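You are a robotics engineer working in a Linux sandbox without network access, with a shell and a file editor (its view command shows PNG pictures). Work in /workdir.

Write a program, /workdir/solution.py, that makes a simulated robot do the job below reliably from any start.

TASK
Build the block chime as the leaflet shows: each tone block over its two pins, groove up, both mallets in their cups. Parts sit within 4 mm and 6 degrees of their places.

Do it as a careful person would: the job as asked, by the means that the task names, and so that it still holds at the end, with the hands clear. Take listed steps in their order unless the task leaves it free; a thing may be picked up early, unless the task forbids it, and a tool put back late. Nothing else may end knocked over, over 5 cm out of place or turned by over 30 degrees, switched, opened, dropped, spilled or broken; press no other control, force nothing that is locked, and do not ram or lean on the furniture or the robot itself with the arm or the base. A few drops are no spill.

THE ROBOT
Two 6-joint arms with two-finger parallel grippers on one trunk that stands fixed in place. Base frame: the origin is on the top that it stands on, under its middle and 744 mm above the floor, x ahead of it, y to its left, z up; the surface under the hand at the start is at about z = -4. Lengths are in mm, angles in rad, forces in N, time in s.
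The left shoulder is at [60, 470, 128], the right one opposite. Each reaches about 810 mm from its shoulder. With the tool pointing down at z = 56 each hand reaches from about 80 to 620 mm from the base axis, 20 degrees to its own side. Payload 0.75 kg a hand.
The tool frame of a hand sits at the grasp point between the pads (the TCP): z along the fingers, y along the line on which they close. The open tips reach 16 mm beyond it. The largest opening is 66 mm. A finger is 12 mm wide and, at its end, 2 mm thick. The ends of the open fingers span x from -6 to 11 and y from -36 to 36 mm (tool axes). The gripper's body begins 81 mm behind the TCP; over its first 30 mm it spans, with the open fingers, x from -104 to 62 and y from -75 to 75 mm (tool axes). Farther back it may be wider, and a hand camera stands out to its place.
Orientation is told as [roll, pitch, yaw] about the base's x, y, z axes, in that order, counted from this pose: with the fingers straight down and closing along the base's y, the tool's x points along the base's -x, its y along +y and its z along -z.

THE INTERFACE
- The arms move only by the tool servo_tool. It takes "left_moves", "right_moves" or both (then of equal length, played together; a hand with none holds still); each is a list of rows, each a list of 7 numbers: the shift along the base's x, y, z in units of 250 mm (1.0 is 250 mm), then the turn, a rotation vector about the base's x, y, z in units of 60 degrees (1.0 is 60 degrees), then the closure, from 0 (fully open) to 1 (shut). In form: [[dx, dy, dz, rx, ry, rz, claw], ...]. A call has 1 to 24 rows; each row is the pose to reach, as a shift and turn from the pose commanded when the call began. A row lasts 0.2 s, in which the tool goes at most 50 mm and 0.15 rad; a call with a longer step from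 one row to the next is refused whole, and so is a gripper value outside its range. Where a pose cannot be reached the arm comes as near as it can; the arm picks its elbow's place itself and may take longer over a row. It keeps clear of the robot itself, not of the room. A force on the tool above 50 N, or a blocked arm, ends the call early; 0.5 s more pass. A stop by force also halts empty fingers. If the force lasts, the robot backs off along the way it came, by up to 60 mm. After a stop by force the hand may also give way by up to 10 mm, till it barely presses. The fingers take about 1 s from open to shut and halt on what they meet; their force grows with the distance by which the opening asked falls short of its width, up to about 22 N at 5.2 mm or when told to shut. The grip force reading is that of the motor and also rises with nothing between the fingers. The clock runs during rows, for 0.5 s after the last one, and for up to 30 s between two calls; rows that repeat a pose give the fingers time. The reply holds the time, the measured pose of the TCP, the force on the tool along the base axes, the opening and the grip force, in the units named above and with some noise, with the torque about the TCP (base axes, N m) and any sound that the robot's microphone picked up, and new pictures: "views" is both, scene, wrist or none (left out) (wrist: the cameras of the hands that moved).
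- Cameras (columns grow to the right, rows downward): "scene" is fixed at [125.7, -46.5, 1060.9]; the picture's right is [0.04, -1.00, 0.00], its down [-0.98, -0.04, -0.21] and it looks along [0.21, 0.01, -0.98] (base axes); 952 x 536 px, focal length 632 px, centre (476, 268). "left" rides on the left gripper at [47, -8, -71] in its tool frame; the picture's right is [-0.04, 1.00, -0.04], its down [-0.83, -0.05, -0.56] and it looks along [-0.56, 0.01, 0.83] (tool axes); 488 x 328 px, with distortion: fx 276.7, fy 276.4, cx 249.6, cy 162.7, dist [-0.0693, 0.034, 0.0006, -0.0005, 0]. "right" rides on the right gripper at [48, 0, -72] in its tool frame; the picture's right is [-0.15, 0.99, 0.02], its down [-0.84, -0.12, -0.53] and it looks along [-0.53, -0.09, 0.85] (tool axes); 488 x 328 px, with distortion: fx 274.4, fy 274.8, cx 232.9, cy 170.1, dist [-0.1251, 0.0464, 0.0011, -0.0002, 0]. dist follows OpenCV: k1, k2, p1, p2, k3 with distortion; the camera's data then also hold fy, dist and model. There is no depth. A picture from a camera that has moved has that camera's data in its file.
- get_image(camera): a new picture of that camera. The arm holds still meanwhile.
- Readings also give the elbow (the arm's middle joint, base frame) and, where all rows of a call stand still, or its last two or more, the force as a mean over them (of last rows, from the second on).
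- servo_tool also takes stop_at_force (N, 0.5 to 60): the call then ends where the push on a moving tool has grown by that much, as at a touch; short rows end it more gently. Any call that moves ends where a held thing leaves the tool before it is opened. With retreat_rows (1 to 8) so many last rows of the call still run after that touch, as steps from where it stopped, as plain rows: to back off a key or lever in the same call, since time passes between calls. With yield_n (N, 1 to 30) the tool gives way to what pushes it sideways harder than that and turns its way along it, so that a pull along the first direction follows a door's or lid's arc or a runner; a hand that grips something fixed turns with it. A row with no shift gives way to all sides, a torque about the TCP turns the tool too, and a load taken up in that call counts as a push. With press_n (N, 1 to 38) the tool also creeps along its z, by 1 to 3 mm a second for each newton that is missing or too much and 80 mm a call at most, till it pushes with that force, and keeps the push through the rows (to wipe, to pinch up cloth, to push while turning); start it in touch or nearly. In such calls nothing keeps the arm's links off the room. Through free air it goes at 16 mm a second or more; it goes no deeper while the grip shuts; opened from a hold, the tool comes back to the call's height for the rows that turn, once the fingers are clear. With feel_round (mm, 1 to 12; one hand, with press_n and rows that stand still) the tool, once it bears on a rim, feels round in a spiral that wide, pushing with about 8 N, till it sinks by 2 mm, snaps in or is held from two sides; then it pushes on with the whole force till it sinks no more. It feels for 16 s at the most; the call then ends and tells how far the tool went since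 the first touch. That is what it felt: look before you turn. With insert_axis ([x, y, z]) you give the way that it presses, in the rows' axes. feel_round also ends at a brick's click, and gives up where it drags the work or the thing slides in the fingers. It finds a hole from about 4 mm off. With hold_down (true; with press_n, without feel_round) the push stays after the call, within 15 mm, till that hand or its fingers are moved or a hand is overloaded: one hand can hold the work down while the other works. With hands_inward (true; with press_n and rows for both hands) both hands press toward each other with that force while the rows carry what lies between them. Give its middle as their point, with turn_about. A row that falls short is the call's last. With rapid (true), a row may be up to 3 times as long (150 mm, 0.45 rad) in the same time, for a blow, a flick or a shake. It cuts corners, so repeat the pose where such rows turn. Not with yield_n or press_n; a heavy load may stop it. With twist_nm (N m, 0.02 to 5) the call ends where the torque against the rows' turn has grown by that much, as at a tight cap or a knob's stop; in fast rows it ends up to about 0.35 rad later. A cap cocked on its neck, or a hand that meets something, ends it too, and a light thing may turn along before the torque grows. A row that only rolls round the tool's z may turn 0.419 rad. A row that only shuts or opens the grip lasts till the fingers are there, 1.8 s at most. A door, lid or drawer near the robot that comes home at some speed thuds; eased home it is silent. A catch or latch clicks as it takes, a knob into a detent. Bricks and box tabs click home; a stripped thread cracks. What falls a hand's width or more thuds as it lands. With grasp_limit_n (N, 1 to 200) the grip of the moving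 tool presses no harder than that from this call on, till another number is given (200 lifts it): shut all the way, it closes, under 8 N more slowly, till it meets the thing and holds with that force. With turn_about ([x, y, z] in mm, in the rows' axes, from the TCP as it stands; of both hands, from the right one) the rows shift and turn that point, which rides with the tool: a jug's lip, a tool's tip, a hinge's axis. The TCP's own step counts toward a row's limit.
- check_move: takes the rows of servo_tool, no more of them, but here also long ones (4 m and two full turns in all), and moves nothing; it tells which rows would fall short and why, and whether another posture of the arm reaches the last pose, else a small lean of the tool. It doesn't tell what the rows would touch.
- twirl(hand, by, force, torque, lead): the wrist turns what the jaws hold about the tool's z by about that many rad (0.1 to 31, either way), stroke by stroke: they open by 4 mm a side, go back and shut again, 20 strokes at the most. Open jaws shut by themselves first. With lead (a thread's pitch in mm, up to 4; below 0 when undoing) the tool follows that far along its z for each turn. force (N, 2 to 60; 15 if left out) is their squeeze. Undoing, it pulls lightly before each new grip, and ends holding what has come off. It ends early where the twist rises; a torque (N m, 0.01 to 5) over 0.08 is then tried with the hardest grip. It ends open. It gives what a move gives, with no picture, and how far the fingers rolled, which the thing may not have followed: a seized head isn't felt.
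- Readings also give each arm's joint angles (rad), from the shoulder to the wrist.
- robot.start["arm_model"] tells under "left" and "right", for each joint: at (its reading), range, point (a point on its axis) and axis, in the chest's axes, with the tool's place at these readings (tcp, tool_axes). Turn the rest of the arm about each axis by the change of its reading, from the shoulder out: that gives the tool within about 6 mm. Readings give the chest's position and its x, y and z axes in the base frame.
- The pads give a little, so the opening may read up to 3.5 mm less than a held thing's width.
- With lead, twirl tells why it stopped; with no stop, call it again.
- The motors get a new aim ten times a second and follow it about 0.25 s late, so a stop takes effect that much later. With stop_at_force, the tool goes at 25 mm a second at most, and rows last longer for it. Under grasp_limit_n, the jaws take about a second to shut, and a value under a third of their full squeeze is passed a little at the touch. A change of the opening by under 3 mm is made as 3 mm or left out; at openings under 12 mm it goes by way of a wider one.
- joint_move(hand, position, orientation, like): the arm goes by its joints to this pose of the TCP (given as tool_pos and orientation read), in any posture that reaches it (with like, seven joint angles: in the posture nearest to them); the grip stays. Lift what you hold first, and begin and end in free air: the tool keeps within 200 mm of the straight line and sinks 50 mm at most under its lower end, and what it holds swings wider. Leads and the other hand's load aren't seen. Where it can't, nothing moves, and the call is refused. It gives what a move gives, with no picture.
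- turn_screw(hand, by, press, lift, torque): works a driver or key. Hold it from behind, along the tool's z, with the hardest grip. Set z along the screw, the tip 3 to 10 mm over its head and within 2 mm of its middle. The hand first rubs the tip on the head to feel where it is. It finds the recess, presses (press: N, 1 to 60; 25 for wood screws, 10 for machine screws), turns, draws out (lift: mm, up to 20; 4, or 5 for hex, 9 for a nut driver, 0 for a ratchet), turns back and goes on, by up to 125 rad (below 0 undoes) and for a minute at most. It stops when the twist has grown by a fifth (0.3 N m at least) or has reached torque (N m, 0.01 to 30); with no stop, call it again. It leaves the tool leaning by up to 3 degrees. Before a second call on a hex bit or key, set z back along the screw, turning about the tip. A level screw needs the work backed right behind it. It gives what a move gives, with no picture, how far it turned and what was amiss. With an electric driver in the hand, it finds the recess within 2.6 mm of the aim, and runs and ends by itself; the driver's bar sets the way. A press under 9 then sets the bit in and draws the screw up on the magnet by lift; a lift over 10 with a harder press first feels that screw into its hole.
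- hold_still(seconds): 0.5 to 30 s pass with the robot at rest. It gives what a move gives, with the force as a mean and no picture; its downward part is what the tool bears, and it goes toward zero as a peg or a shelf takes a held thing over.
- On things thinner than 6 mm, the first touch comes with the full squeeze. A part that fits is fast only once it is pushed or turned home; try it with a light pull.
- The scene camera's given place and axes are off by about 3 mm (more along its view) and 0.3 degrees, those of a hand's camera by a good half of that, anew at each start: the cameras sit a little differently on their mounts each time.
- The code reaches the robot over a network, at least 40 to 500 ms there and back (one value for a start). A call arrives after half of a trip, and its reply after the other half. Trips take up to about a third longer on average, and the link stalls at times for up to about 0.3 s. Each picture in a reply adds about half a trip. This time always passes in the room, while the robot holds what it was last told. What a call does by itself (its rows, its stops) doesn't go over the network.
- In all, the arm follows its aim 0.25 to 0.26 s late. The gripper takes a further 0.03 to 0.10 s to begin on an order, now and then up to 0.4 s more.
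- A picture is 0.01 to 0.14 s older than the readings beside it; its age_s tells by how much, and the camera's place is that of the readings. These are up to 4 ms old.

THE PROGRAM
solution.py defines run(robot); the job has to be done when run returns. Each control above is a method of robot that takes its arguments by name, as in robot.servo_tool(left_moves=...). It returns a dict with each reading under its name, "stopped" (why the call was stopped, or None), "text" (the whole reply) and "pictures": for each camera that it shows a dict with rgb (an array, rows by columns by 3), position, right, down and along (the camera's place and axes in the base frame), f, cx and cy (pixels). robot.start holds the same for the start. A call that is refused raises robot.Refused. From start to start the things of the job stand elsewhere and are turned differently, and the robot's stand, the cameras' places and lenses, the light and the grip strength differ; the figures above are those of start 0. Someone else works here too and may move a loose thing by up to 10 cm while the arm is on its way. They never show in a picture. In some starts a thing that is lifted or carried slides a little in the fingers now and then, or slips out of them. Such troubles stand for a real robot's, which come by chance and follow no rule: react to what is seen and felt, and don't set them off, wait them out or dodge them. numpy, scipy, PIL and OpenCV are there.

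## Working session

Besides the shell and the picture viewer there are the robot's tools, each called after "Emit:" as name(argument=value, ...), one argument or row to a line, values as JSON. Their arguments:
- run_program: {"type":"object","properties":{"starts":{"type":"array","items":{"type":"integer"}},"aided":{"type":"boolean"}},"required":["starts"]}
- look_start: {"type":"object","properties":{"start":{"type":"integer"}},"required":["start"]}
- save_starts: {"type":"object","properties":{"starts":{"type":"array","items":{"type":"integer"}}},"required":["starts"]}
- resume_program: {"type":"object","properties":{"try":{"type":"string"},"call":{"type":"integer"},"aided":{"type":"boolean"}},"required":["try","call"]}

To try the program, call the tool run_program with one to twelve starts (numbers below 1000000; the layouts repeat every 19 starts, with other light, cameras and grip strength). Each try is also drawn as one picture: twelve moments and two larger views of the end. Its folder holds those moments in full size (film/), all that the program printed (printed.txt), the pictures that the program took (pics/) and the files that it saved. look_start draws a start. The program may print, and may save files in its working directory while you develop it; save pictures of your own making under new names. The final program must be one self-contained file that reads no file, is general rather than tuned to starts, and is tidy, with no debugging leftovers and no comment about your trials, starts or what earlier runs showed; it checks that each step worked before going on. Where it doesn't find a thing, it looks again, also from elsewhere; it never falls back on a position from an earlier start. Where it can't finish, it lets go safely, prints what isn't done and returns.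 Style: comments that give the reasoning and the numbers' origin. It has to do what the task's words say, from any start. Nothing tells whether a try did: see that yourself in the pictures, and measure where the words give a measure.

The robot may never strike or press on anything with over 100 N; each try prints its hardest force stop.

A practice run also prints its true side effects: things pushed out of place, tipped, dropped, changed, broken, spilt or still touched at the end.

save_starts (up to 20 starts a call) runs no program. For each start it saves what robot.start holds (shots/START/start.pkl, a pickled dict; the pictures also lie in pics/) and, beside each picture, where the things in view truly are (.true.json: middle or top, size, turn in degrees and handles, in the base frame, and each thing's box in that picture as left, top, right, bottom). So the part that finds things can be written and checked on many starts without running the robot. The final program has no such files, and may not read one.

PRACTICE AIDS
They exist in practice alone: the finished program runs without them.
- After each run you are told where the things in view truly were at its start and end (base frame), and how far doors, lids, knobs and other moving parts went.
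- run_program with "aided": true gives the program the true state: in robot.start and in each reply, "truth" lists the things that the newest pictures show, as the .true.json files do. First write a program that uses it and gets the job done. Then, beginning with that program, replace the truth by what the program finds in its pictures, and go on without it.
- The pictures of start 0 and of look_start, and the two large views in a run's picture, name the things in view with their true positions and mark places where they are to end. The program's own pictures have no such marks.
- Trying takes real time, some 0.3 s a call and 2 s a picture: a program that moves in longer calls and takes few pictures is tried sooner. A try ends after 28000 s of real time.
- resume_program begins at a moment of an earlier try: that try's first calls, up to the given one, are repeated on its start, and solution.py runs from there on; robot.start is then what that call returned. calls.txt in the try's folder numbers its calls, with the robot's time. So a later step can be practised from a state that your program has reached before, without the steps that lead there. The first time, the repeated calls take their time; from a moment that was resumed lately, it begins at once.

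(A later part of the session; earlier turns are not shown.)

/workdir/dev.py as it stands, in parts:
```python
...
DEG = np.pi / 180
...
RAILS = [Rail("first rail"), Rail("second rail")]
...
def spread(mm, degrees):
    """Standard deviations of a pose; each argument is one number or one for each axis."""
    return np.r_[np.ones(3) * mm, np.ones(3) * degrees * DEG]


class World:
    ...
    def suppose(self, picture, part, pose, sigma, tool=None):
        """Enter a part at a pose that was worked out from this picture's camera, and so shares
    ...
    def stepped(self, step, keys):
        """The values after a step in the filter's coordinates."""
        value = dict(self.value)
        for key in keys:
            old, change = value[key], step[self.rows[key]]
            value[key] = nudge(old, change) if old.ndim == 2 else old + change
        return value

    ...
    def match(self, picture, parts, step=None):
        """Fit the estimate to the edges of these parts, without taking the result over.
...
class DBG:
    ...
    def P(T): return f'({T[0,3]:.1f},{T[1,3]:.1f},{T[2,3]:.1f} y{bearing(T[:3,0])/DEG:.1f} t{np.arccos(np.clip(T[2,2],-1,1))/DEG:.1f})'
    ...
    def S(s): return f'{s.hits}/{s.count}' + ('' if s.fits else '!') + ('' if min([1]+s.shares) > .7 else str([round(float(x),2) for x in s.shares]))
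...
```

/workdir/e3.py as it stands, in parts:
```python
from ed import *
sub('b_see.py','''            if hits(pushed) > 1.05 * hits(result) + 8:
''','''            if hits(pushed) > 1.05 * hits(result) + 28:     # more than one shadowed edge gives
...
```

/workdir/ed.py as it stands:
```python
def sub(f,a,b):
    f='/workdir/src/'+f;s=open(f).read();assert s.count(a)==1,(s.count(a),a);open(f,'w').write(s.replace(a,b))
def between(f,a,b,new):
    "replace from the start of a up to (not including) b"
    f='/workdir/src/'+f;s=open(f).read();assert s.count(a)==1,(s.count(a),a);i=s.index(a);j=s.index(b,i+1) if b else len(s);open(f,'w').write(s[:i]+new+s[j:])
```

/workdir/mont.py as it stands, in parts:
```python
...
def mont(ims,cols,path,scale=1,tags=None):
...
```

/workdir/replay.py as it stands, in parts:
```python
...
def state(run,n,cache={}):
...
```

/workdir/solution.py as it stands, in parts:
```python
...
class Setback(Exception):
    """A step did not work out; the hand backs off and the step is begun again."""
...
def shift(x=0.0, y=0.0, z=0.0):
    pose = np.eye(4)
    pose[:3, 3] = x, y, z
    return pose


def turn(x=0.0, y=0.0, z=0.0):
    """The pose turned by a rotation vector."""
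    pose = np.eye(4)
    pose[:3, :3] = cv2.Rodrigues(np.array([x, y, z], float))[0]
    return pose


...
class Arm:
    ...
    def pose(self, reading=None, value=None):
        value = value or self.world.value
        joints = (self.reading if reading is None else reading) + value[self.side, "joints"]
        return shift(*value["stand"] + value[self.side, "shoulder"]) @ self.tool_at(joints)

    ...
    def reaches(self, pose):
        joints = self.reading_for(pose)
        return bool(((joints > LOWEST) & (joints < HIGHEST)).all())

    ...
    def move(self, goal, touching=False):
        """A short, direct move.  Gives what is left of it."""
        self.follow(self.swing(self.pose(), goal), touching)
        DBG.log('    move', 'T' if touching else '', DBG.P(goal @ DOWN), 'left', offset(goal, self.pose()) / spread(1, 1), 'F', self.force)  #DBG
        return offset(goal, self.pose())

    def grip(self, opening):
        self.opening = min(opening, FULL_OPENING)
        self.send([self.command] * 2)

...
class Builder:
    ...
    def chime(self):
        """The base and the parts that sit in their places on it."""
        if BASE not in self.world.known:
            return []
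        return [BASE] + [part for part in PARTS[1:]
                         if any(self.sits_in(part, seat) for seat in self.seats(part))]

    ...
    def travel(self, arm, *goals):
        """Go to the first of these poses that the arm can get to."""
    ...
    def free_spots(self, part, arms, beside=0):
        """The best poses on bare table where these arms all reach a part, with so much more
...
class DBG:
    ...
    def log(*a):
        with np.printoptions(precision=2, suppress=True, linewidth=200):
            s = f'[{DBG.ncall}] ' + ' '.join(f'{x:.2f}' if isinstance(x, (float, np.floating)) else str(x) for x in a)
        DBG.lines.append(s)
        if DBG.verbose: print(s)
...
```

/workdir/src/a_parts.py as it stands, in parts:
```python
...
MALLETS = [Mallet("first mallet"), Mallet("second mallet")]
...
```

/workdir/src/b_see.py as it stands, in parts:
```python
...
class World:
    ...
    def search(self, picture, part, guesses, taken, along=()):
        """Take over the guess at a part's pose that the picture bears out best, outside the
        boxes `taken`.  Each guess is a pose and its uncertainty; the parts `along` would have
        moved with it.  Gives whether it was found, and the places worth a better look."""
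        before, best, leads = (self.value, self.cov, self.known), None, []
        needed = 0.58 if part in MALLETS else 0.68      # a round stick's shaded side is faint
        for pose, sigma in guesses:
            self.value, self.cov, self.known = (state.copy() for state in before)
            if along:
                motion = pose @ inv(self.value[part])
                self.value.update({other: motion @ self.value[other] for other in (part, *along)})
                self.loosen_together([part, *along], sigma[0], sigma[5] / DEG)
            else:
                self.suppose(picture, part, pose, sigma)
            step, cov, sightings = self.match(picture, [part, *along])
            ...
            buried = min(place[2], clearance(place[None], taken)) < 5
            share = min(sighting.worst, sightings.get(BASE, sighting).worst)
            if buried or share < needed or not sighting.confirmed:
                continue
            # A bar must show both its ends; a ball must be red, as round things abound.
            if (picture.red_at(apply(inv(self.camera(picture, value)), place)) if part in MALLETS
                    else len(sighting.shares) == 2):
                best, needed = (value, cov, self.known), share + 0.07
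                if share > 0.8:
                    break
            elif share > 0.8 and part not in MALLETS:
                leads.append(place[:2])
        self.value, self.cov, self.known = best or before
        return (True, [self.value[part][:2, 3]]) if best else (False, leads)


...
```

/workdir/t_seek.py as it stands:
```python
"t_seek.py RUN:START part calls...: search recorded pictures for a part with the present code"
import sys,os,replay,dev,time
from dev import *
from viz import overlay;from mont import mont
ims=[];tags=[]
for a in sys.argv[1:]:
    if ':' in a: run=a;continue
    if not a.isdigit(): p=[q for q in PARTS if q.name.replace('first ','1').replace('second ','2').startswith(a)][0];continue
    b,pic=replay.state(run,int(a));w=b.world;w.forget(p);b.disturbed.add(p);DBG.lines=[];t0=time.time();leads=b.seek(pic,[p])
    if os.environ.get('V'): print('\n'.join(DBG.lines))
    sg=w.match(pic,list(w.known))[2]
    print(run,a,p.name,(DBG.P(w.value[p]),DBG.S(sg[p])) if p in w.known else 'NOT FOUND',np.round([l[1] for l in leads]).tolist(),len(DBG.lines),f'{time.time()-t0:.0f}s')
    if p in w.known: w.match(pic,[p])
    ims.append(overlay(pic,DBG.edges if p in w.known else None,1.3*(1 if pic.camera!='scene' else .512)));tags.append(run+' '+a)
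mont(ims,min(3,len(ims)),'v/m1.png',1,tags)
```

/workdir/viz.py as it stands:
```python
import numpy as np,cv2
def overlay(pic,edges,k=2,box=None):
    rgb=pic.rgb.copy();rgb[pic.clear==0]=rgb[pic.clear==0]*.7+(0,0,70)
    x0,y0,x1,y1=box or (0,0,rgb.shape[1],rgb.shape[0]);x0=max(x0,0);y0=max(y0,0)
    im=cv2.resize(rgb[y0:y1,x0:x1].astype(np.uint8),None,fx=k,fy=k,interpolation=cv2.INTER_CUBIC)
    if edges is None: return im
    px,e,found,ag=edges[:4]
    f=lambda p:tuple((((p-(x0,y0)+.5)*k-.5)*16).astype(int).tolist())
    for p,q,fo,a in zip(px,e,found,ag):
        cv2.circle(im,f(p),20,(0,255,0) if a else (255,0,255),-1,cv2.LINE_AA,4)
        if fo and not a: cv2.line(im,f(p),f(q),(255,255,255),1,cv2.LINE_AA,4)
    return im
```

```bash
cd /workdir && export OMP_NUM_THREADS=1 && python - <<'E'
from ed import *
sub('b_see.py', '''        needed = 0.58 if part in MALLETS else 0.68      # a round stick's shaded side is faint
''', '''        # The shares of edges that must be found, and that end the search.  Round things are
        # faint on their shaded side.
        needed, enough = (0.5, 0.5) if part in MALLETS else (0.68, 0.8)
''')
sub('b_see.py', '''                if share > 0.8:
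                    break
            elif share > 0.8 and part not in MALLETS:''', '''                if share > enough:
                    break
            elif share > enough and part not in MALLETS:''')
E
python build.py dev; python t_seek.py 017:101 1ma 553 556 017:103 2ma 491 522 541 021:101 1ma 588 594 642 646 656 773 805 2>&1 | cut -c1-170 | tail -12; cat build.py; ls *.py
```

```text
017:101 553 first mallet ('(533.0,-181.7,10.2 y139.6 t106.8)', '47/53') [[533.0, -182.0]] 6 1s
017:101 556 first mallet ('(533.4,-182.0,10.2 y135.4 t106.3)', '39/57') [[533.0, -182.0]] 6 1s
017:103 491 second mallet ('(57.3,-205.3,10.3 y-91.1 t85.3)', '48/68') [[57.0, -205.0]] 6 1s
017:103 522 second mallet ('(64.1,-213.3,10.3 y-86.2 t85.3)', '43/68') [[64.0, -213.0]] 6 1s
017:103 541 second mallet ('(66.2,-220.1,10.3 y-76.2 t86.0)', '47/63') [[66.0, -220.0]] 6 1s
021:101 588 first mallet ('(283.6,-23.0,10.1 y75.5 t84.1)', '50/65') [[284.0, -23.0]] 3 1s
021:101 594 first mallet ('(283.5,-23.6,10.2 y75.3 t86.5)', '40/65') [[284.0, -24.0]] 6 1s
021:101 642 first mallet ('(279.4,59.5,9.9 y76.8 t86.7)', '61/72') [[279.0, 60.0]] 1 0s
021:101 646 first mallet ('(280.4,57.6,10.2 y75.6 t86.3)', '36/65') [[280.0, 58.0]] 6 1s
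021:101 656 first mallet ('(281.8,58.8,10.0 y77.2 t86.2)', '48/69') [[282.0, 59.0]] 1 0s
021:101 773 first mallet ('(278.7,-22.9,10.2 y60.2 t87.0)', '34/56') [[279.0, -23.0]] 6 1s
021:101 805 first mallet ('(302.8,-61.1,40.0 y51.6 t76.4)', '37/52') [[303.0, -61.0]] 7 1s
import glob,sys,re
fs=sorted(glob.glob('/workdir/src/[a-y]_*.py'));body=''.join(open(f).read() for f in fs)
dev=body+open('/workdir/src/z_dbg.py').read()
final=''.join(l for l in body.splitlines(True) if '#DBG' not in l)
open('/workdir/dev.py','w').write(dev);open('/workdir/final.py','w').write(final)
if sys.argv[1:2]==['resume']:    # build.py resume RUN:START CALL [script.py]
    import pickle,base64,zlib,numpy as np,replay,dev as D
    start,calls,moves,snaps=pickle.load(open(replay.folder(sys.argv[2])+'/rec.pkl','rb'));n=int(sys.argv[3]);sn=snaps[n]
    start=dict(start,pictures={k:dict(p,rgb=np.zeros((9,9,3),np.uint8)) for k,p in start['pictures'].items()})
    for side,a in zip(('right','left'),sn['arms']):
        if 'command' not in a:
            class R: pass
            R.start=start;m=[m for m in moves if m[0]==side and m[7]<=n][-1]
            a.update(command=D.Arm(R,side,D.World()).tool_at(m[3]+m[4]+np.array([1.2,13,6,2.5,4,1.5])*1e-3*m[5]),sag=m[4],heading=m[5],calibrated=True)
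    dev+='\nRESUME = %r\n'%base64.b64encode(zlib.compress(pickle.dumps((start,sn,n))))
    if len(sys.argv)>4: dev+=open(sys.argv[4]).read()
if len(sys.argv)>1: open('/workdir/solution.py','w').write(final if sys.argv[1]=='final' else dev)
build.py
calls.py
dev.py
e1.py
e2.py
e3.py
ed.py
final.py
geo.py
kin.py
lib0.py
mont.py
plot.py
replay.py
scenes.py
solution.py
t1.py
t2.py
t3.py
t4.py
t5.py
t_find.py
t_mv.py
t_plan.py
t_play.py
t_seek.py
viz.py
x_env.py
zoom.py
```

```bash
cd /workdir && export OMP_NUM_THREADS=1 && cat > s_drop.py <<'E'

# practice only: let parts fall on purpose, to exercise the recovery
MOST_STEPS = 45
DROPS = globals().get('DROPS') or {0: 'side', 1: 'seat', 2: 'side', 3: 'flip', 4: 'seat', 6: 'over'}
_fit = Builder.fit; _resting = resting; _turn = Builder.turn_over; FLIP = []
def fit(self, arm, number, planned):
    part = arm.part; how = DROPS.pop(len(self.chime()) - 1, None)
    if how is None: return _fit(self, arm, number, planned)
    DBG.log('SABOTAGE', part.name, how)
    if how in ('side', 'flip'):
        spot = self.free_spots(part, [arm], beside=80)[0]
        goals = [shift(z=22) @ spot @ turn(z=w) @ resting(part, -62 * np.cos(w), self.world.scale) @ inv(arm.hold) for w in (0, np.pi)]
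        self.travel(arm, *sorted(goals, key=lambda g: not arm.reaches(g)))
        if how == 'flip': FLIP.append(part)
    else:
        off = shift(7, 9, part.depth + 14) @ turn(z=.06) if how == 'seat' else shift(20, 30, 50) @ turn(z=.5)
        self.travel(arm, planned @ off @ inv(arm.hold))
    arm.grip(40); arm.move(shift(z=50) @ arm.pose()); arm.grip(0)
    raise Setback('dropped on purpose ' + part.name)
def turn_over(self, part):
    global resting
    if part in FLIP:
        FLIP.remove(part); DBG.log('SABOTAGE wrong way')
        resting = lambda bar, d, s: _resting(bar, {-27: -207, -43: -223}.get(d, d), s)
    try: return _turn(self, part)
    finally: resting = _resting
Builder.fit = fit; Builder.turn_over = turn_over
E
python build.py dev; cat s_drop.py >> solution.py; python -c "import solution"; cat rep
```

```text
#!/bin/bash
# rep RUN : the notable lines of each try
for d in /workdir/runs/$1_start*; do echo "== ${d##*/} $(grep -c PLACED $d/log.txt) placed; $(head -1 $d/printed.txt | cut -c1-150)"; grep -E "SETBACK|MISSED|CRASH|pushed|False$|Error|TURN|${2:-zzzz}" $d/log.txt | tr -s ' ' | cut -c1-110 | head -${N:-14}; done
```

Emit:
run_program(
  starts=[4,9],
  aided=true,
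)

```text
start 4: the program ran to its end; ended at 920 s after 690 calls; force stops 0; side effects: chime rail is still touched; picture: runs/022_start4/film.png
truly, at the start (base frame, mm): chime base middle [423.0, -117.0, 13.0], turned -89.0 degrees; pinned rail middle [124.0, -122.0, 13.0], turned -148.0 degrees; pinned rail middle [183.0, -259.0, 13.0], turned -169.0 degrees; red grooved tone block middle [558.0, -445.0, 0.0], turned 123.0 degrees; orange grooved tone block middle [203.0, 15.0, 0.0], turned 15.0 degrees; yellow grooved tone block middle [231.0, -508.0, 0.0], turned -45.0 degrees; green grooved tone block middle [371.0, 114.0, 0.0], turned -9.0 degrees; blue grooved tone block middle [373.0, -419.0, 0.0], turned -24.0 degrees; purple grooved tone block middle [509.0, 149.0, 0.0], turned 107.0 degrees; mallet middle [252.0, -340.0, 64.0], turned -88.0 degrees; mallet middle [254.0, -402.0, 64.0], turned -88.0 degrees; slim copper foil packet middle [418.0, 308.0, 2.0], turned 2.0 degrees; slim dark foil packet middle [248.0, 301.0, 2.0], turned 2.0 degrees; leaflet middle [638.0, -119.0, 117.0], turned -88.0 degrees; slim copper foil packet middle [415.0, 388.0, 2.0], turned 2.0 degrees; slim silver foil packet middle [245.0, 381.0, 2.0], turned 2.0 degrees
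truly, at the end (base frame, mm): chime base middle [423.0, -117.0, 13.0], turned -89.0 degrees; pinned rail middle [476.0, -101.0, 28.0], turned -96.0 degrees; pinned rail middle [136.0, 94.0, 19.0], turned -5.0 degrees; red grooved tone block middle [558.0, -445.0, 0.0], turned 123.0 degrees; orange grooved tone block middle [206.0, 19.0, 0.0], turned 15.0 degrees; yellow grooved tone block middle [231.0, -508.0, 0.0], turned -45.0 degrees; green grooved tone block middle [371.0, 114.0, 0.0], turned -9.0 degrees; blue grooved tone block middle [373.0, -419.0, 0.0], turned -24.0 degrees; purple grooved tone block middle [509.0, 149.0, 0.0], turned 107.0 degrees; mallet middle [252.0, -340.0, 64.0], turned -88.0 degrees; mallet middle [254.0, -402.0, 64.0], turned -88.0 degrees; slim dark foil packet middle [248.0, 301.0, 2.0], turned 2.0 degrees; press beam middle [278.0, 558.0, 3.0], turned -88.0 degrees; press base middle [393.0, 562.0, 90.0], turned -88.0 degrees; slim silver foil packet middle [245.0, 381.0, 2.0], turned 2.0 degrees; slim copper foil packet middle [415.0, 388.0, 2.0], turned 2.0 degrees
Not done: first rail, red block, orange block, yellow block, green block, blue block, purple block, first mallet, second mallet.  Last trouble: the right arm fell short.
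[690] END calls 690 pics 99 real s 735.46 cpu 148.51

start 9: the program ran to its end; ended at 727 s after 343 calls; force stops 0; side effects: none; picture: runs/022_start9/film.png
truly, at the start (base frame, mm): chime base middle [378.0, -102.0, 22.0], turned 100.0 degrees; pinned rail middle [173.0, 4.0, 22.0], turned 89.0 degrees; pinned rail middle [106.0, -196.0, 22.0], turned 104.0 degrees; red grooved tone block middle [392.0, -312.0, 8.0], turned 2.0 degrees; orange grooved tone block middle [388.0, 163.0, 8.0], turned 5.0 degrees; yellow grooved tone block middle [349.0, -488.0, 8.0], turned -22.0 degrees; green grooved tone block middle [417.0, 118.0, 8.0], turned -171.0 degrees; blue grooved tone block middle [462.0, -387.0, 8.0], turned -170.0 degrees; purple grooved tone block middle [563.0, 219.0, 8.0], turned -7.0 degrees; mallet middle [267.0, -316.0, 77.0], turned -85.0 degrees; mallet middle [273.0, -385.0, 77.0], turned -85.0 degrees; slim dark foil packet middle [229.0, 320.0, 9.0], turned 5.0 degrees; slim copper foil packet middle [398.0, 335.0, 9.0], turned 5.0 degrees; leaflet middle [635.0, -65.0, 135.0], turned -86.0 degrees; slim silver foil packet middle [222.0, 399.0, 9.0], turned 5.0 degrees; slim copper foil packet middle [391.0, 414.0, 9.0], turned 5.0 degrees
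truly, at the end (base frame, mm): chime base middle [378.0, -102.0, 22.0], turned 100.0 degrees; pinned rail middle [331.0, -294.0, 28.0], turned -58.0 degrees; pinned rail middle [439.0, -108.0, 39.0], turned 107.0 degrees; red grooved tone block middle [392.0, -312.0, 8.0], turned 2.0 degrees; orange grooved tone block middle [388.0, 163.0, 8.0], turned 5.0 degrees; yellow grooved tone block middle [349.0, -488.0, 8.0], turned -22.0 degrees; green grooved tone block middle [417.0, 118.0, 8.0], turned -171.0 degrees; blue grooved tone block middle [462.0, -387.0, 8.0], turned -170.0 degrees; purple grooved tone block middle [563.0, 219.0, 8.0], turned -7.0 degrees; mallet middle [259.0, -311.0, 77.0], turned -100.0 degrees; mallet middle [273.0, -385.0, 77.0], turned -85.0 degrees; short divider middle [286.0, -629.0, 19.0], turned -85.0 degrees; short divider middle [321.0, -626.0, 19.0], turned -85.0 degrees; short divider middle [356.0, -623.0, 19.0], turned -85.0 degrees; press base middle [361.0, 587.0, 97.0], turned -85.0 degrees; long divider middle [392.0, -620.0, 19.0], turned -85.0 degrees
Not done: red block, orange block, yellow block, green block, blue block, purple block, first mallet, second mallet.  Last trouble: the second rail was not found.
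[343] END calls 343 pics 105 real s 577.22 cpu 169.17
```

```bash
cd /workdir && N=30 ./rep 022 'SABOT|PICK|PLACED|RELAY'
```

```text
== 022_start4 1 placed; Not done: first rail, red block, orange block, yellow block, green block, blue block, purple block, first mallet, second mallet.  Last trouble: the ri
[53] PICK second rail right (125.6,-122.0,0.1 y31.6 t0.0) cost 0.32 grasp (0.0,0.0,20.0 y0.0 t0.0) open 33.67
[66] SABOTAGE second rail side
[74] SETBACK the right arm fell short
[104] PICK second rail right (140.1,112.7,0.2 y11.3 t0.0) cost 2.05 grasp (-2.8,0.0,20.8 y0.0 t10.0) open 33.6
[140] PLACED second rail (478.0,-100.3,14.8 y84.4 t0.2) [ 0.16 -0.3 0.14 -0.45 -0.24 0.24] True
[140] PICK first rail right (185.1,-258.3,-0.1 y11.0 t0.1) cost 0.34 grasp (0.0,0.0,20.0 y0.0 t0.0) open 33.66
[153] SABOTAGE first rail seat
[159] SETBACK dropped on purpose first rail
[175] TURN first rail (140.0,-124.2,4.5 y0.0 t27.0) 16.61
[175] PICK first rail right (320.8,-109.0,9.8 y-81.5 t90.0) cost 16.61 grasp (0.0,13.3,13.2 y180.0 t74.0) open
[222] TURN first rail (140.0,124.2,4.5 y180.0 t27.0) 16.78
[243] PICK first rail left (139.7,-116.1,9.9 y178.1 t90.0) cost 16.88 grasp (0.0,13.3,13.2 y180.0 t74.0) open 
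[261] SETBACK the left arm found no way
[293] TURN first rail (140.0,124.2,4.5 y180.0 t27.0) 18.44
[301] PICK first rail left (137.6,-119.9,8.9 y178.9 t90.6) cost 18.44 grasp (0.0,13.3,13.2 y180.0 t74.0) open 
[313] SETBACK a finger met something beside the first rail
[336] TURN first rail (140.0,124.2,4.5 y180.0 t27.0) 21.41
[352] PICK first rail left (137.5,-119.9,8.8 y178.9 t90.5) cost 21.41 grasp (39.4,13.3,13.2 y180.0 t74.0) open
[389] PICK first rail left (136.0,-119.3,9.5 y179.1 t89.9) cost 20.69 grasp (39.4,13.3,13.2 y0.0 t74.0) open 3
[442] TURN first rail (180.0,-124.2,4.5 y0.0 t27.0) 16.23
[450] PICK first rail right (138.1,125.6,10.3 y-4.2 t89.8) cost 16.23 grasp (0.0,13.3,13.2 y180.0 t74.0) open 
[475] SETBACK the right arm fell short
[508] TURN first rail (180.0,-124.2,4.5 y0.0 t27.0) 16.22
[516] PICK first rail right (140.5,130.1,12.2 y-5.5 t90.3) cost 16.22 grasp (0.0,13.3,13.2 y180.0 t74.0) open 
[541] SETBACK the right arm fell short
[578] TURN first rail (180.0,-124.2,4.5 y0.0 t27.0) 16.75
[586] PICK first rail right (139.4,129.3,10.1 y-5.2 t90.3) cost 16.75 grasp (0.0,13.3,13.2 y180.0 t74.0) open 
[600] SETBACK the right hand does not get where it is sent
[616] TURN first rail (180.0,-124.2,4.5 y0.0 t27.0) 16.36
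[624] PICK first rail right (139.5,129.2,10.3 y-5.2 t90.3) cost 16.36 grasp (0.0,13.3,13.2 y180.0 t74.0) open 
== 022_start9 1 placed; Not done: red block, orange block, yellow block, green block, blue block, purple block, first mallet, second mallet.  Last trouble: the second rail wa
[44] PICK first rail right (175.9,2.7,-0.4 y89.1 t0.1) cost 0.26 grasp (0.0,0.0,20.0 y0.0 t0.0) open 35.45
[58] SABOTAGE first rail side
[65] SETBACK dropped on purpose first rail
[93] PICK first rail right (107.5,-196.9,-0.2 y103.7 t0.5) cost 0.30 grasp (0.0,0.0,20.0 y0.0 t0.0) open 35.48
[141] PLACED first rail (441.2,-110.2,17.6 y106.4 t0.3) [-0.32 -0.5 0.79 -0.23 -0.47 0.02] True
[145] PICK second rail right (107.7,-196.4,-0.6 y103.7 t0.1) cost 0.22 grasp (0.0,0.0,20.0 y0.0 t0.0) open 35.
[243] SETBACK the second rail is not where the right hand can take it
[324] SETBACK the second rail was not found
```

View /workdir/runs/022_start9/film.png

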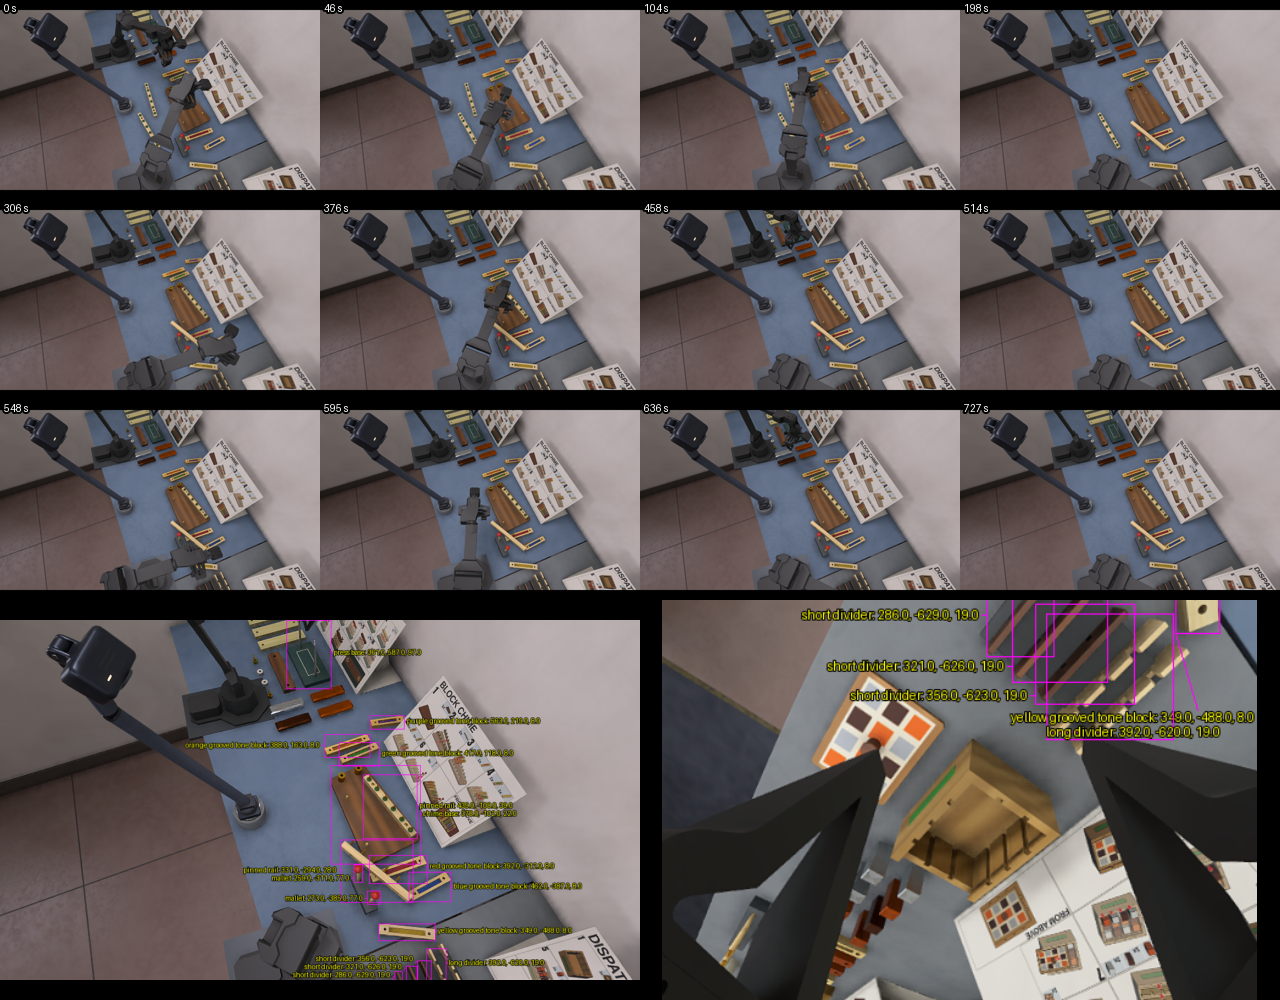

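```bash
cd /workdir && W=170 ./lg 022:9 322 343 'move|travel|cand' | tail -14; W=150 ./lg 022:9 65 93 'move|travel' | awk '!/cand/ || !/!/' | head -24; echo; W=170 ./lg 022:4 175 222 'cand|check' | head -40
```

```text
[323] look right bas:92/94 1ra:15/16
[324] SETBACK the second rail was not found
[329] look right bas:77/98 red:21/44[0.52] ora:67/69 gre:57/61 pur:2/2 1ra:2/2 2ma:20/28
[332] look right bas:39/39
[340] look right bas:45/45 red:42/42 gre:3/3 blu:49/49 pur:55/82![0.33] 1ra:124/124 2ra:123/123
[343] END calls 343 pics 105 real s 577.22 cpu 169.17
[65] SETBACK dropped on purpose first rail
[69] check right hand would fall short: row 1, 2, 3 (row 1: joint 5 at its end (1 is at the shoulder); short by 10.0 mm and 0.0 rad; another posture o
[70] check right hand would fall short: row 1, 2, 3 (row 1: joint 5 at its end (1 is at the shoulder); short by 10.0 mm and 0.0 rad; another posture o
[71] check right hand would fall short: row 2, 3, 4 (row 2: joint 5 at its end (1 is at the shoulder); short by 30.0 mm and 0.0 rad; another posture o
[72] check right hand would fall short: row 2, 3, 4, 5, 6 (row 2: joint 5 at its end (1 is at the shoulder); short by 37.0 mm and 0.0 rad; another pos
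[73] check right hand would fall short: row 2, 3, 4, 5, 6 (row 2: joint 5 at its end (1 is at the shoulder); short by 37.0 mm and 0.0 rad; another pos
[74] check right hand would fall short: row 1, 2, 3, 4, 5, 6 (row 1: joint 5 at its end (1 is at the shoulder); short by 15.0 mm and 0.0 rad; another 
[78] look right bas:62/70 2ra:40/40 red:75/97[0.63, 1.0] yel:98/98 blu:23/25 pur:1/7! 1ma:28/28 2ma:0/25!
[78] cand first rail 0.47 (107.6,-196.8,-0.0 y103.7 t0.0) s 1.073 40/40
[78] cand first rail 0.43 (97.3,-154.8,-0.0 y103.7 t0.0) s 1.073 40/47
[78] cand first rail 0.42 (117.9,-238.8,-0.0 y103.7 t0.0) s 1.073 40/50[0.6]
[78] cand first rail 0.38 (87.1,-112.8,-0.0 y103.7 t0.0) s 1.073 36/47[0.68]
[78] cand first rail 0.32 (128.2,-280.8,-0.0 y103.8 t0.0) s 1.073 30/41
[78] cand first rail 0.37 (324.3,-306.1,10.7 y122.0 t90.0) s 1.073 38/57[0.54]
[78] cand first rail 0.46 (108.0,-197.7,1.4 y103.7 t0.6) s 1.073 39/39
[78] cand first rail 0.43 (97.7,-155.4,0.7 y103.8 t0.7) s 1.073 41/48
[78] cand first rail 0.41 (118.4,-239.9,2.2 y103.7 t0.7) s 1.073 40/50[0.6]
[78] cand first rail 0.38 (86.8,-112.4,-0.5 y103.7 t0.3) s 1.073 36/47[0.68]
[78] cand first rail 0.33 (129.0,-282.6,4.1 y103.7 t1.1) s 1.073 31/42
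[78] cand first rail 0.37 (313.5,-307.0,29.3 y121.4 t89.4) s 1.073 53/62
[78] cand first rail 0.35 (111.9,-206.1,14.9 y103.8 t4.0) s 1.073 38/40
[78] cand first rail 0.33 (100.5,-161.6,8.9 y103.7 t2.8) s 1.073 39/48
[78] cand first rail 0.30 (122.7,-248.7,19.2 y103.9 t4.4) s 1.073 39/50[0.65]
[78] cand first rail 0.33 (311.7,-309.8,35.1 y121.7 t90.6) s 1.073 44/62

[175] TURN first rail (140.0,-124.2,4.5 y0.0 t27.0) 16.61
[175] PICK first rail right (320.8,-109.0,9.8 y-81.5 t90.0) cost 16.61 grasp (0.0,13.3,13.2 y180.0 t74.0) open 32.67
[176] travel right (315.2,-160.4,143.1 y98.5 t16.0) room 18.00 ends 30.00 30.00 3 280.36
[179] look right bas:61/61 gre:120/120 2ra:88/90 ora:62/62 1ra:98/112
[180] travel right (299.1,-112.2,53.8 y98.5 t16.0) room 9.24 ends 30.00 21.24 1 53.81
[182] look right bas:23/23 gre:40/40 2ra:50/51 ora:36/36 1ra:65/85
[183] move (302.4,-111.7,42.2 y98.5 t16.0) left [ 0.33 -0.15 -0.54 -0.23 -0.08 -0.29] F [-1.7 -2.3 1.8]
[184] move T (305.9,-111.1,29.7 y98.5 t16.0) left [-1.57 -0.48 -0.7 -0.2 0.46 0.02] F [-0.2 0. 2.3]
[185] move T (307.8,-110.9,23.0 y98.5 t16.0) left [-0.29 -0.18 -0.26 -0.09 -0.09 0.39] F [-1.5 -2.2 2. ]
[186] gap 20.50 18.67
[187] move (307.8,-110.9,46.7 y98.5 t16.0) left [-0.5 0.93 3.36 0.61 -0.28 0.09] F [ 0.7 1.5 -5. ]
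[188] look bas:16/16 gre:17/18 2ra:46/46 ora:15/15 1ra:68/68 hold (-0.3,-8.8,-17.5 y180.0 t84.3) d [-0.22 -0.65 0.81 10.4 -0.49 0.4 ]
[189] travel right (140.4,-134.2,61.3 y0.3 t57.3) room 18.00 ends 20.24 30.00 3 104.64
[192] look bas:10/10 2ra:24/31 ora:56/56 1ra:52/52 hold (-0.9,-8.7,-16.6 y-179.9 t84.4) d [ 0.52 0.09 -0.95 0.17 0.42 -0.06]
[193] move (140.8,-133.5,51.8 y-0.1 t57.4) left [-0.6 0.54 -1.43 0.95 -0.11 0.22] F [1.6 0.5 2.9]
[194] move T (140.8,-133.5,43.8 y-0.1 t57.4) left [-0.24 0.59 -0.5 0.02 -0.41 -0.03] F [0.8 1. 2.8]
[195] move T (140.8,-133.5,36.8 y-0.1 t57.4) left [ 0.25 0.6 0.1 0.11 -0.27 0.19] F [0.5 0.6 3.6]
[196] move T (140.8,-133.5,31.3 y-0.1 t57.4) left [-0.6 -2.85 -1.93 -0.21 -0.26 0.41] F [-0.7 -3.7 3.2]
[199] travel right (90.8,-133.4,141.8 y-0.1 t0.0) room 18.00 ends 30.00 30.00 1 141.83
[201] look right bas:115/123 2ra:108/120 ora:26/26 1ra:29/136![0.1]
[202] travel right (150.8,-133.5,121.8 y-0.1 t0.0) room 18.00 ends 30.00 30.00 1 121.83
[204] look right bas:110/116 2ra:109/115 ora:62/62 1ra:25/100![0.09]
[205] travel right (122.5,-199.3,215.0 y77.0 t0.0) room 18.00 ends 30.00 30.00 1 215.00
[207] look right bas:29/29 gre:71/71 2ra:15/15 ora:119/119 1ra:14/126![0.2, 0.09]
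[208] travel right (207.9,-151.2,215.0 y146.1 t0.0) room 18.00 ends 30.00 30.00 1 215.00
[210] look right bas:19/19 gre:30/30 ora:74/74 1ra:33/153![0.35, 0.09]
[211] travel right (280.0,-680.0,280.0 y-40.1 t0.0) room 18.00 ends 30.00 30.00 3 280.00
[222] TURN first rail (140.0,124.2,4.5 y180.0 t27.0) 16.78
```

```bash
cd /workdir && W=150 ./lg 022:9 79 93 'move|travel|check' | awk '!/cand/ || !/!/' | cut -c1-130| head -40; echo; W=150 ./lg 022:9 244 323 'move|travel|check' | awk '!/cand/ || !/!/' | grep -E 'look|second rail.*\((3[0-4]|44)' | cut -c1-120 | head -50
```

```text
[81] look right bas:109/119 red:96/120[0.63, 1.0] ora:35/36 gre:36/41 blu:115/120 pur:3/3 1ma:23/23 2ma:0/20!
[81] cand first rail 0.48 (313.3,-307.6,29.2 y121.8 t90.4) s 1.073 64/64
[81] cand first rail 0.37 (332.6,-295.4,25.9 y-57.9 t98.3) s 1.073 100/139[0.88, 0.61]
[81] cand first rail 0.40 (322.6,-324.7,41.1 y122.4 t86.3) s 1.073 36/53
[81] cand first rail 0.33 (335.8,-314.8,43.2 y-58.0 t79.3) s 1.073 67/121[0.52, 0.53]
[85] cand first rail 0.76 (107.9,-196.5,-0.0 y103.8 t0.0) s 1.073 88/88
[85] cand first rail 0.48 (317.0,-301.3,10.7 y122.2 t90.0) s 1.073 60/63
[85] cand first rail 0.38 (118.4,-194.5,10.7 y-76.1 t90.0) s 1.073 33/35
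[85] cand first rail 0.75 (107.7,-198.5,5.9 y103.7 t1.1) s 1.073 95/95
[85] cand first rail 0.47 (314.3,-306.5,27.8 y122.1 t89.8) s 1.073 66/66
[85] cand first rail 0.38 (118.2,-196.9,19.6 y-76.3 t90.5) s 1.073 46/46
[85] cand first rail 0.61 (107.3,-206.4,29.1 y103.3 t4.7) s 1.073 92/92
[85] cand second mallet 0.71 (275.6,-386.1,140.1 y-0.0 t0.0) s 1.073 26/28
[85] cand second mallet 0.60 (255.3,-307.0,140.2 y-0.0 t0.0) s 1.073 21/28
[89] look right bas:63/73 2ra:145/145 red:33/62[0.56] ora:63/65 gre:74/76 pur:4/4 1ra:153/153 2ma:23/24
[93] PICK first rail right (107.5,-196.9,-0.2 y103.7 t0.5) cost 0.30 grasp (0.0,0.0,20.0 y0.0 t0.0) open 35.48

[248] look right bas:80/98 red:21/44[0.52] ora:66/68 gre:56/61 pur:2/2 1ra:2/2 2ma:19/25
[251] look right bas:39/39
[258] look right bas:35/42 red:74/97[0.63, 1.0] yel:116/116 1ma:28/28 1ra:80/80 2ma:20/27
[259] cand second rail 0.40 (442.7,-98.5,0.0 y105.1 t0.0) s 1.075 2/2
[262] look right bas:27/27 red:54/54 blu:112/113 1ra:12/13
[266] look right bas:31/41 red:68/98[0.63] 1ma:21/21 1ra:43/43
[270] look right bas:0/12![0.23] red:6/10 yel:97/97 blu:90/108![0.41, 1.0] 1ma:12/12
[274] look right bas:15/15 red:60/60 yel:32/32 blu:78/81
[279] look right yel:99/100 1ma:13/13
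[284] look right bas:103/109 red:85/90 ora:71/71 gre:114/114 blu:64/65 pur:88/105![0.41, 1.0] 1ra:97/97
[284] cand second rail 0.39 (446.1,-96.4,0.0 y105.7 t0.0) s 1.075 3/3
[285] cand second rail 0.33 (447.2,-100.5,0.0 y105.3 t0.0) s 1.075 23/29
[288] look right bas:28/28 red:15/15 blu:25/25 1ra:122/122
[288] cand second rail 0.30 (440.1,-105.3,0.0 y105.7 t0.0) s 1.075 1/1
[292] look right bas:120/133 red:46/69[0.6] ora:113/116 gre:115/119 pur:26/29 1ra:22/22 2ma:9/9
[296] look right bas:69/69 ora:118/118 gre:120/120 pur:118/119 1ra:114/114
[296] cand second rail 0.36 (447.9,-111.7,0.0 y104.5 t0.0) s 1.075 5/7
[300] look right bas:70/70 ora:7/7 gre:41/41 pur:106/118[0.56, 1.0] 1ra:161/161
[304] look right bas:32/32 ora:44/44 1ra:61/61
[304] cand second rail 0.31 (442.3,-63.1,-0.0 y109.5 t0.0) s 1.075 3/3
[311] look left bas:76/76 ora:119/119 gre:119/119 pur:58/58 1ra:77/77
[315] look left bas:49/52 ora:82/82 gre:97/97 pur:98/98 1ra:2/2
[323] look right bas:92/94 1ra:15/16
```

```bash
cd /workdir && export OMP_NUM_THREADS=1 && cat > t4.py <<'E'
import replay,dev
from dev import *
from viz import overlay;from mont import mont
ims=[];tags=[]
for run,n,p,T in [('022:9',n,RAILS[0],shift(332.6,-295.4,25.9)@turn(z=-57.9*DEG)@turn(x=92*DEG)) for n in (78,81)]+[('022:9',258,RAILS[1],shift(332.6,-295.4,25.9)@turn(z=-57.9*DEG)@turn(x=92*DEG))]+[('022:4',n,RAILS[0],shift(139.7,-116.1,9.9)@turn(z=178.1*DEG)@turn(x=90*DEG)) for n in (207,)]:
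    b,pic=replay.state(run,n);w=b.world
    w.suppose(pic,p,T,spread(4,4))
    st,cov,sg=w.match(pic,[p])
    print(run,n,DBG.S(sg[p]),sg[p].shares,DBG.P(w.stepped(st,w.rows)[p]));ims.append(overlay(pic,DBG.edges,1.9));tags.append(str(n))
mont(ims,2,'v/m1.png',1,tags)
E
python build.py dev; python t4.py
```

```text
022:9 78 48/83[0.52] [np.float64(0.5238095238095238)] (331.4,-296.5,29.0 y-57.8 t91.1)
022:9 81 104/152[0.66, 0.6] [np.float64(0.6551724137931034), np.float64(0.6)] (332.6,-295.4,26.1 y-57.9 t98.0)
022:9 258 60/107![0.38, 0.52] [np.float64(0.3793103448275862), np.float64(0.5238095238095238)] (328.5,-295.7,29.3 y-56.9 t91.2)
022:4 207 77/82 [np.float64(1.0)] (140.9,-116.1,10.4 y177.7 t89.7)
```

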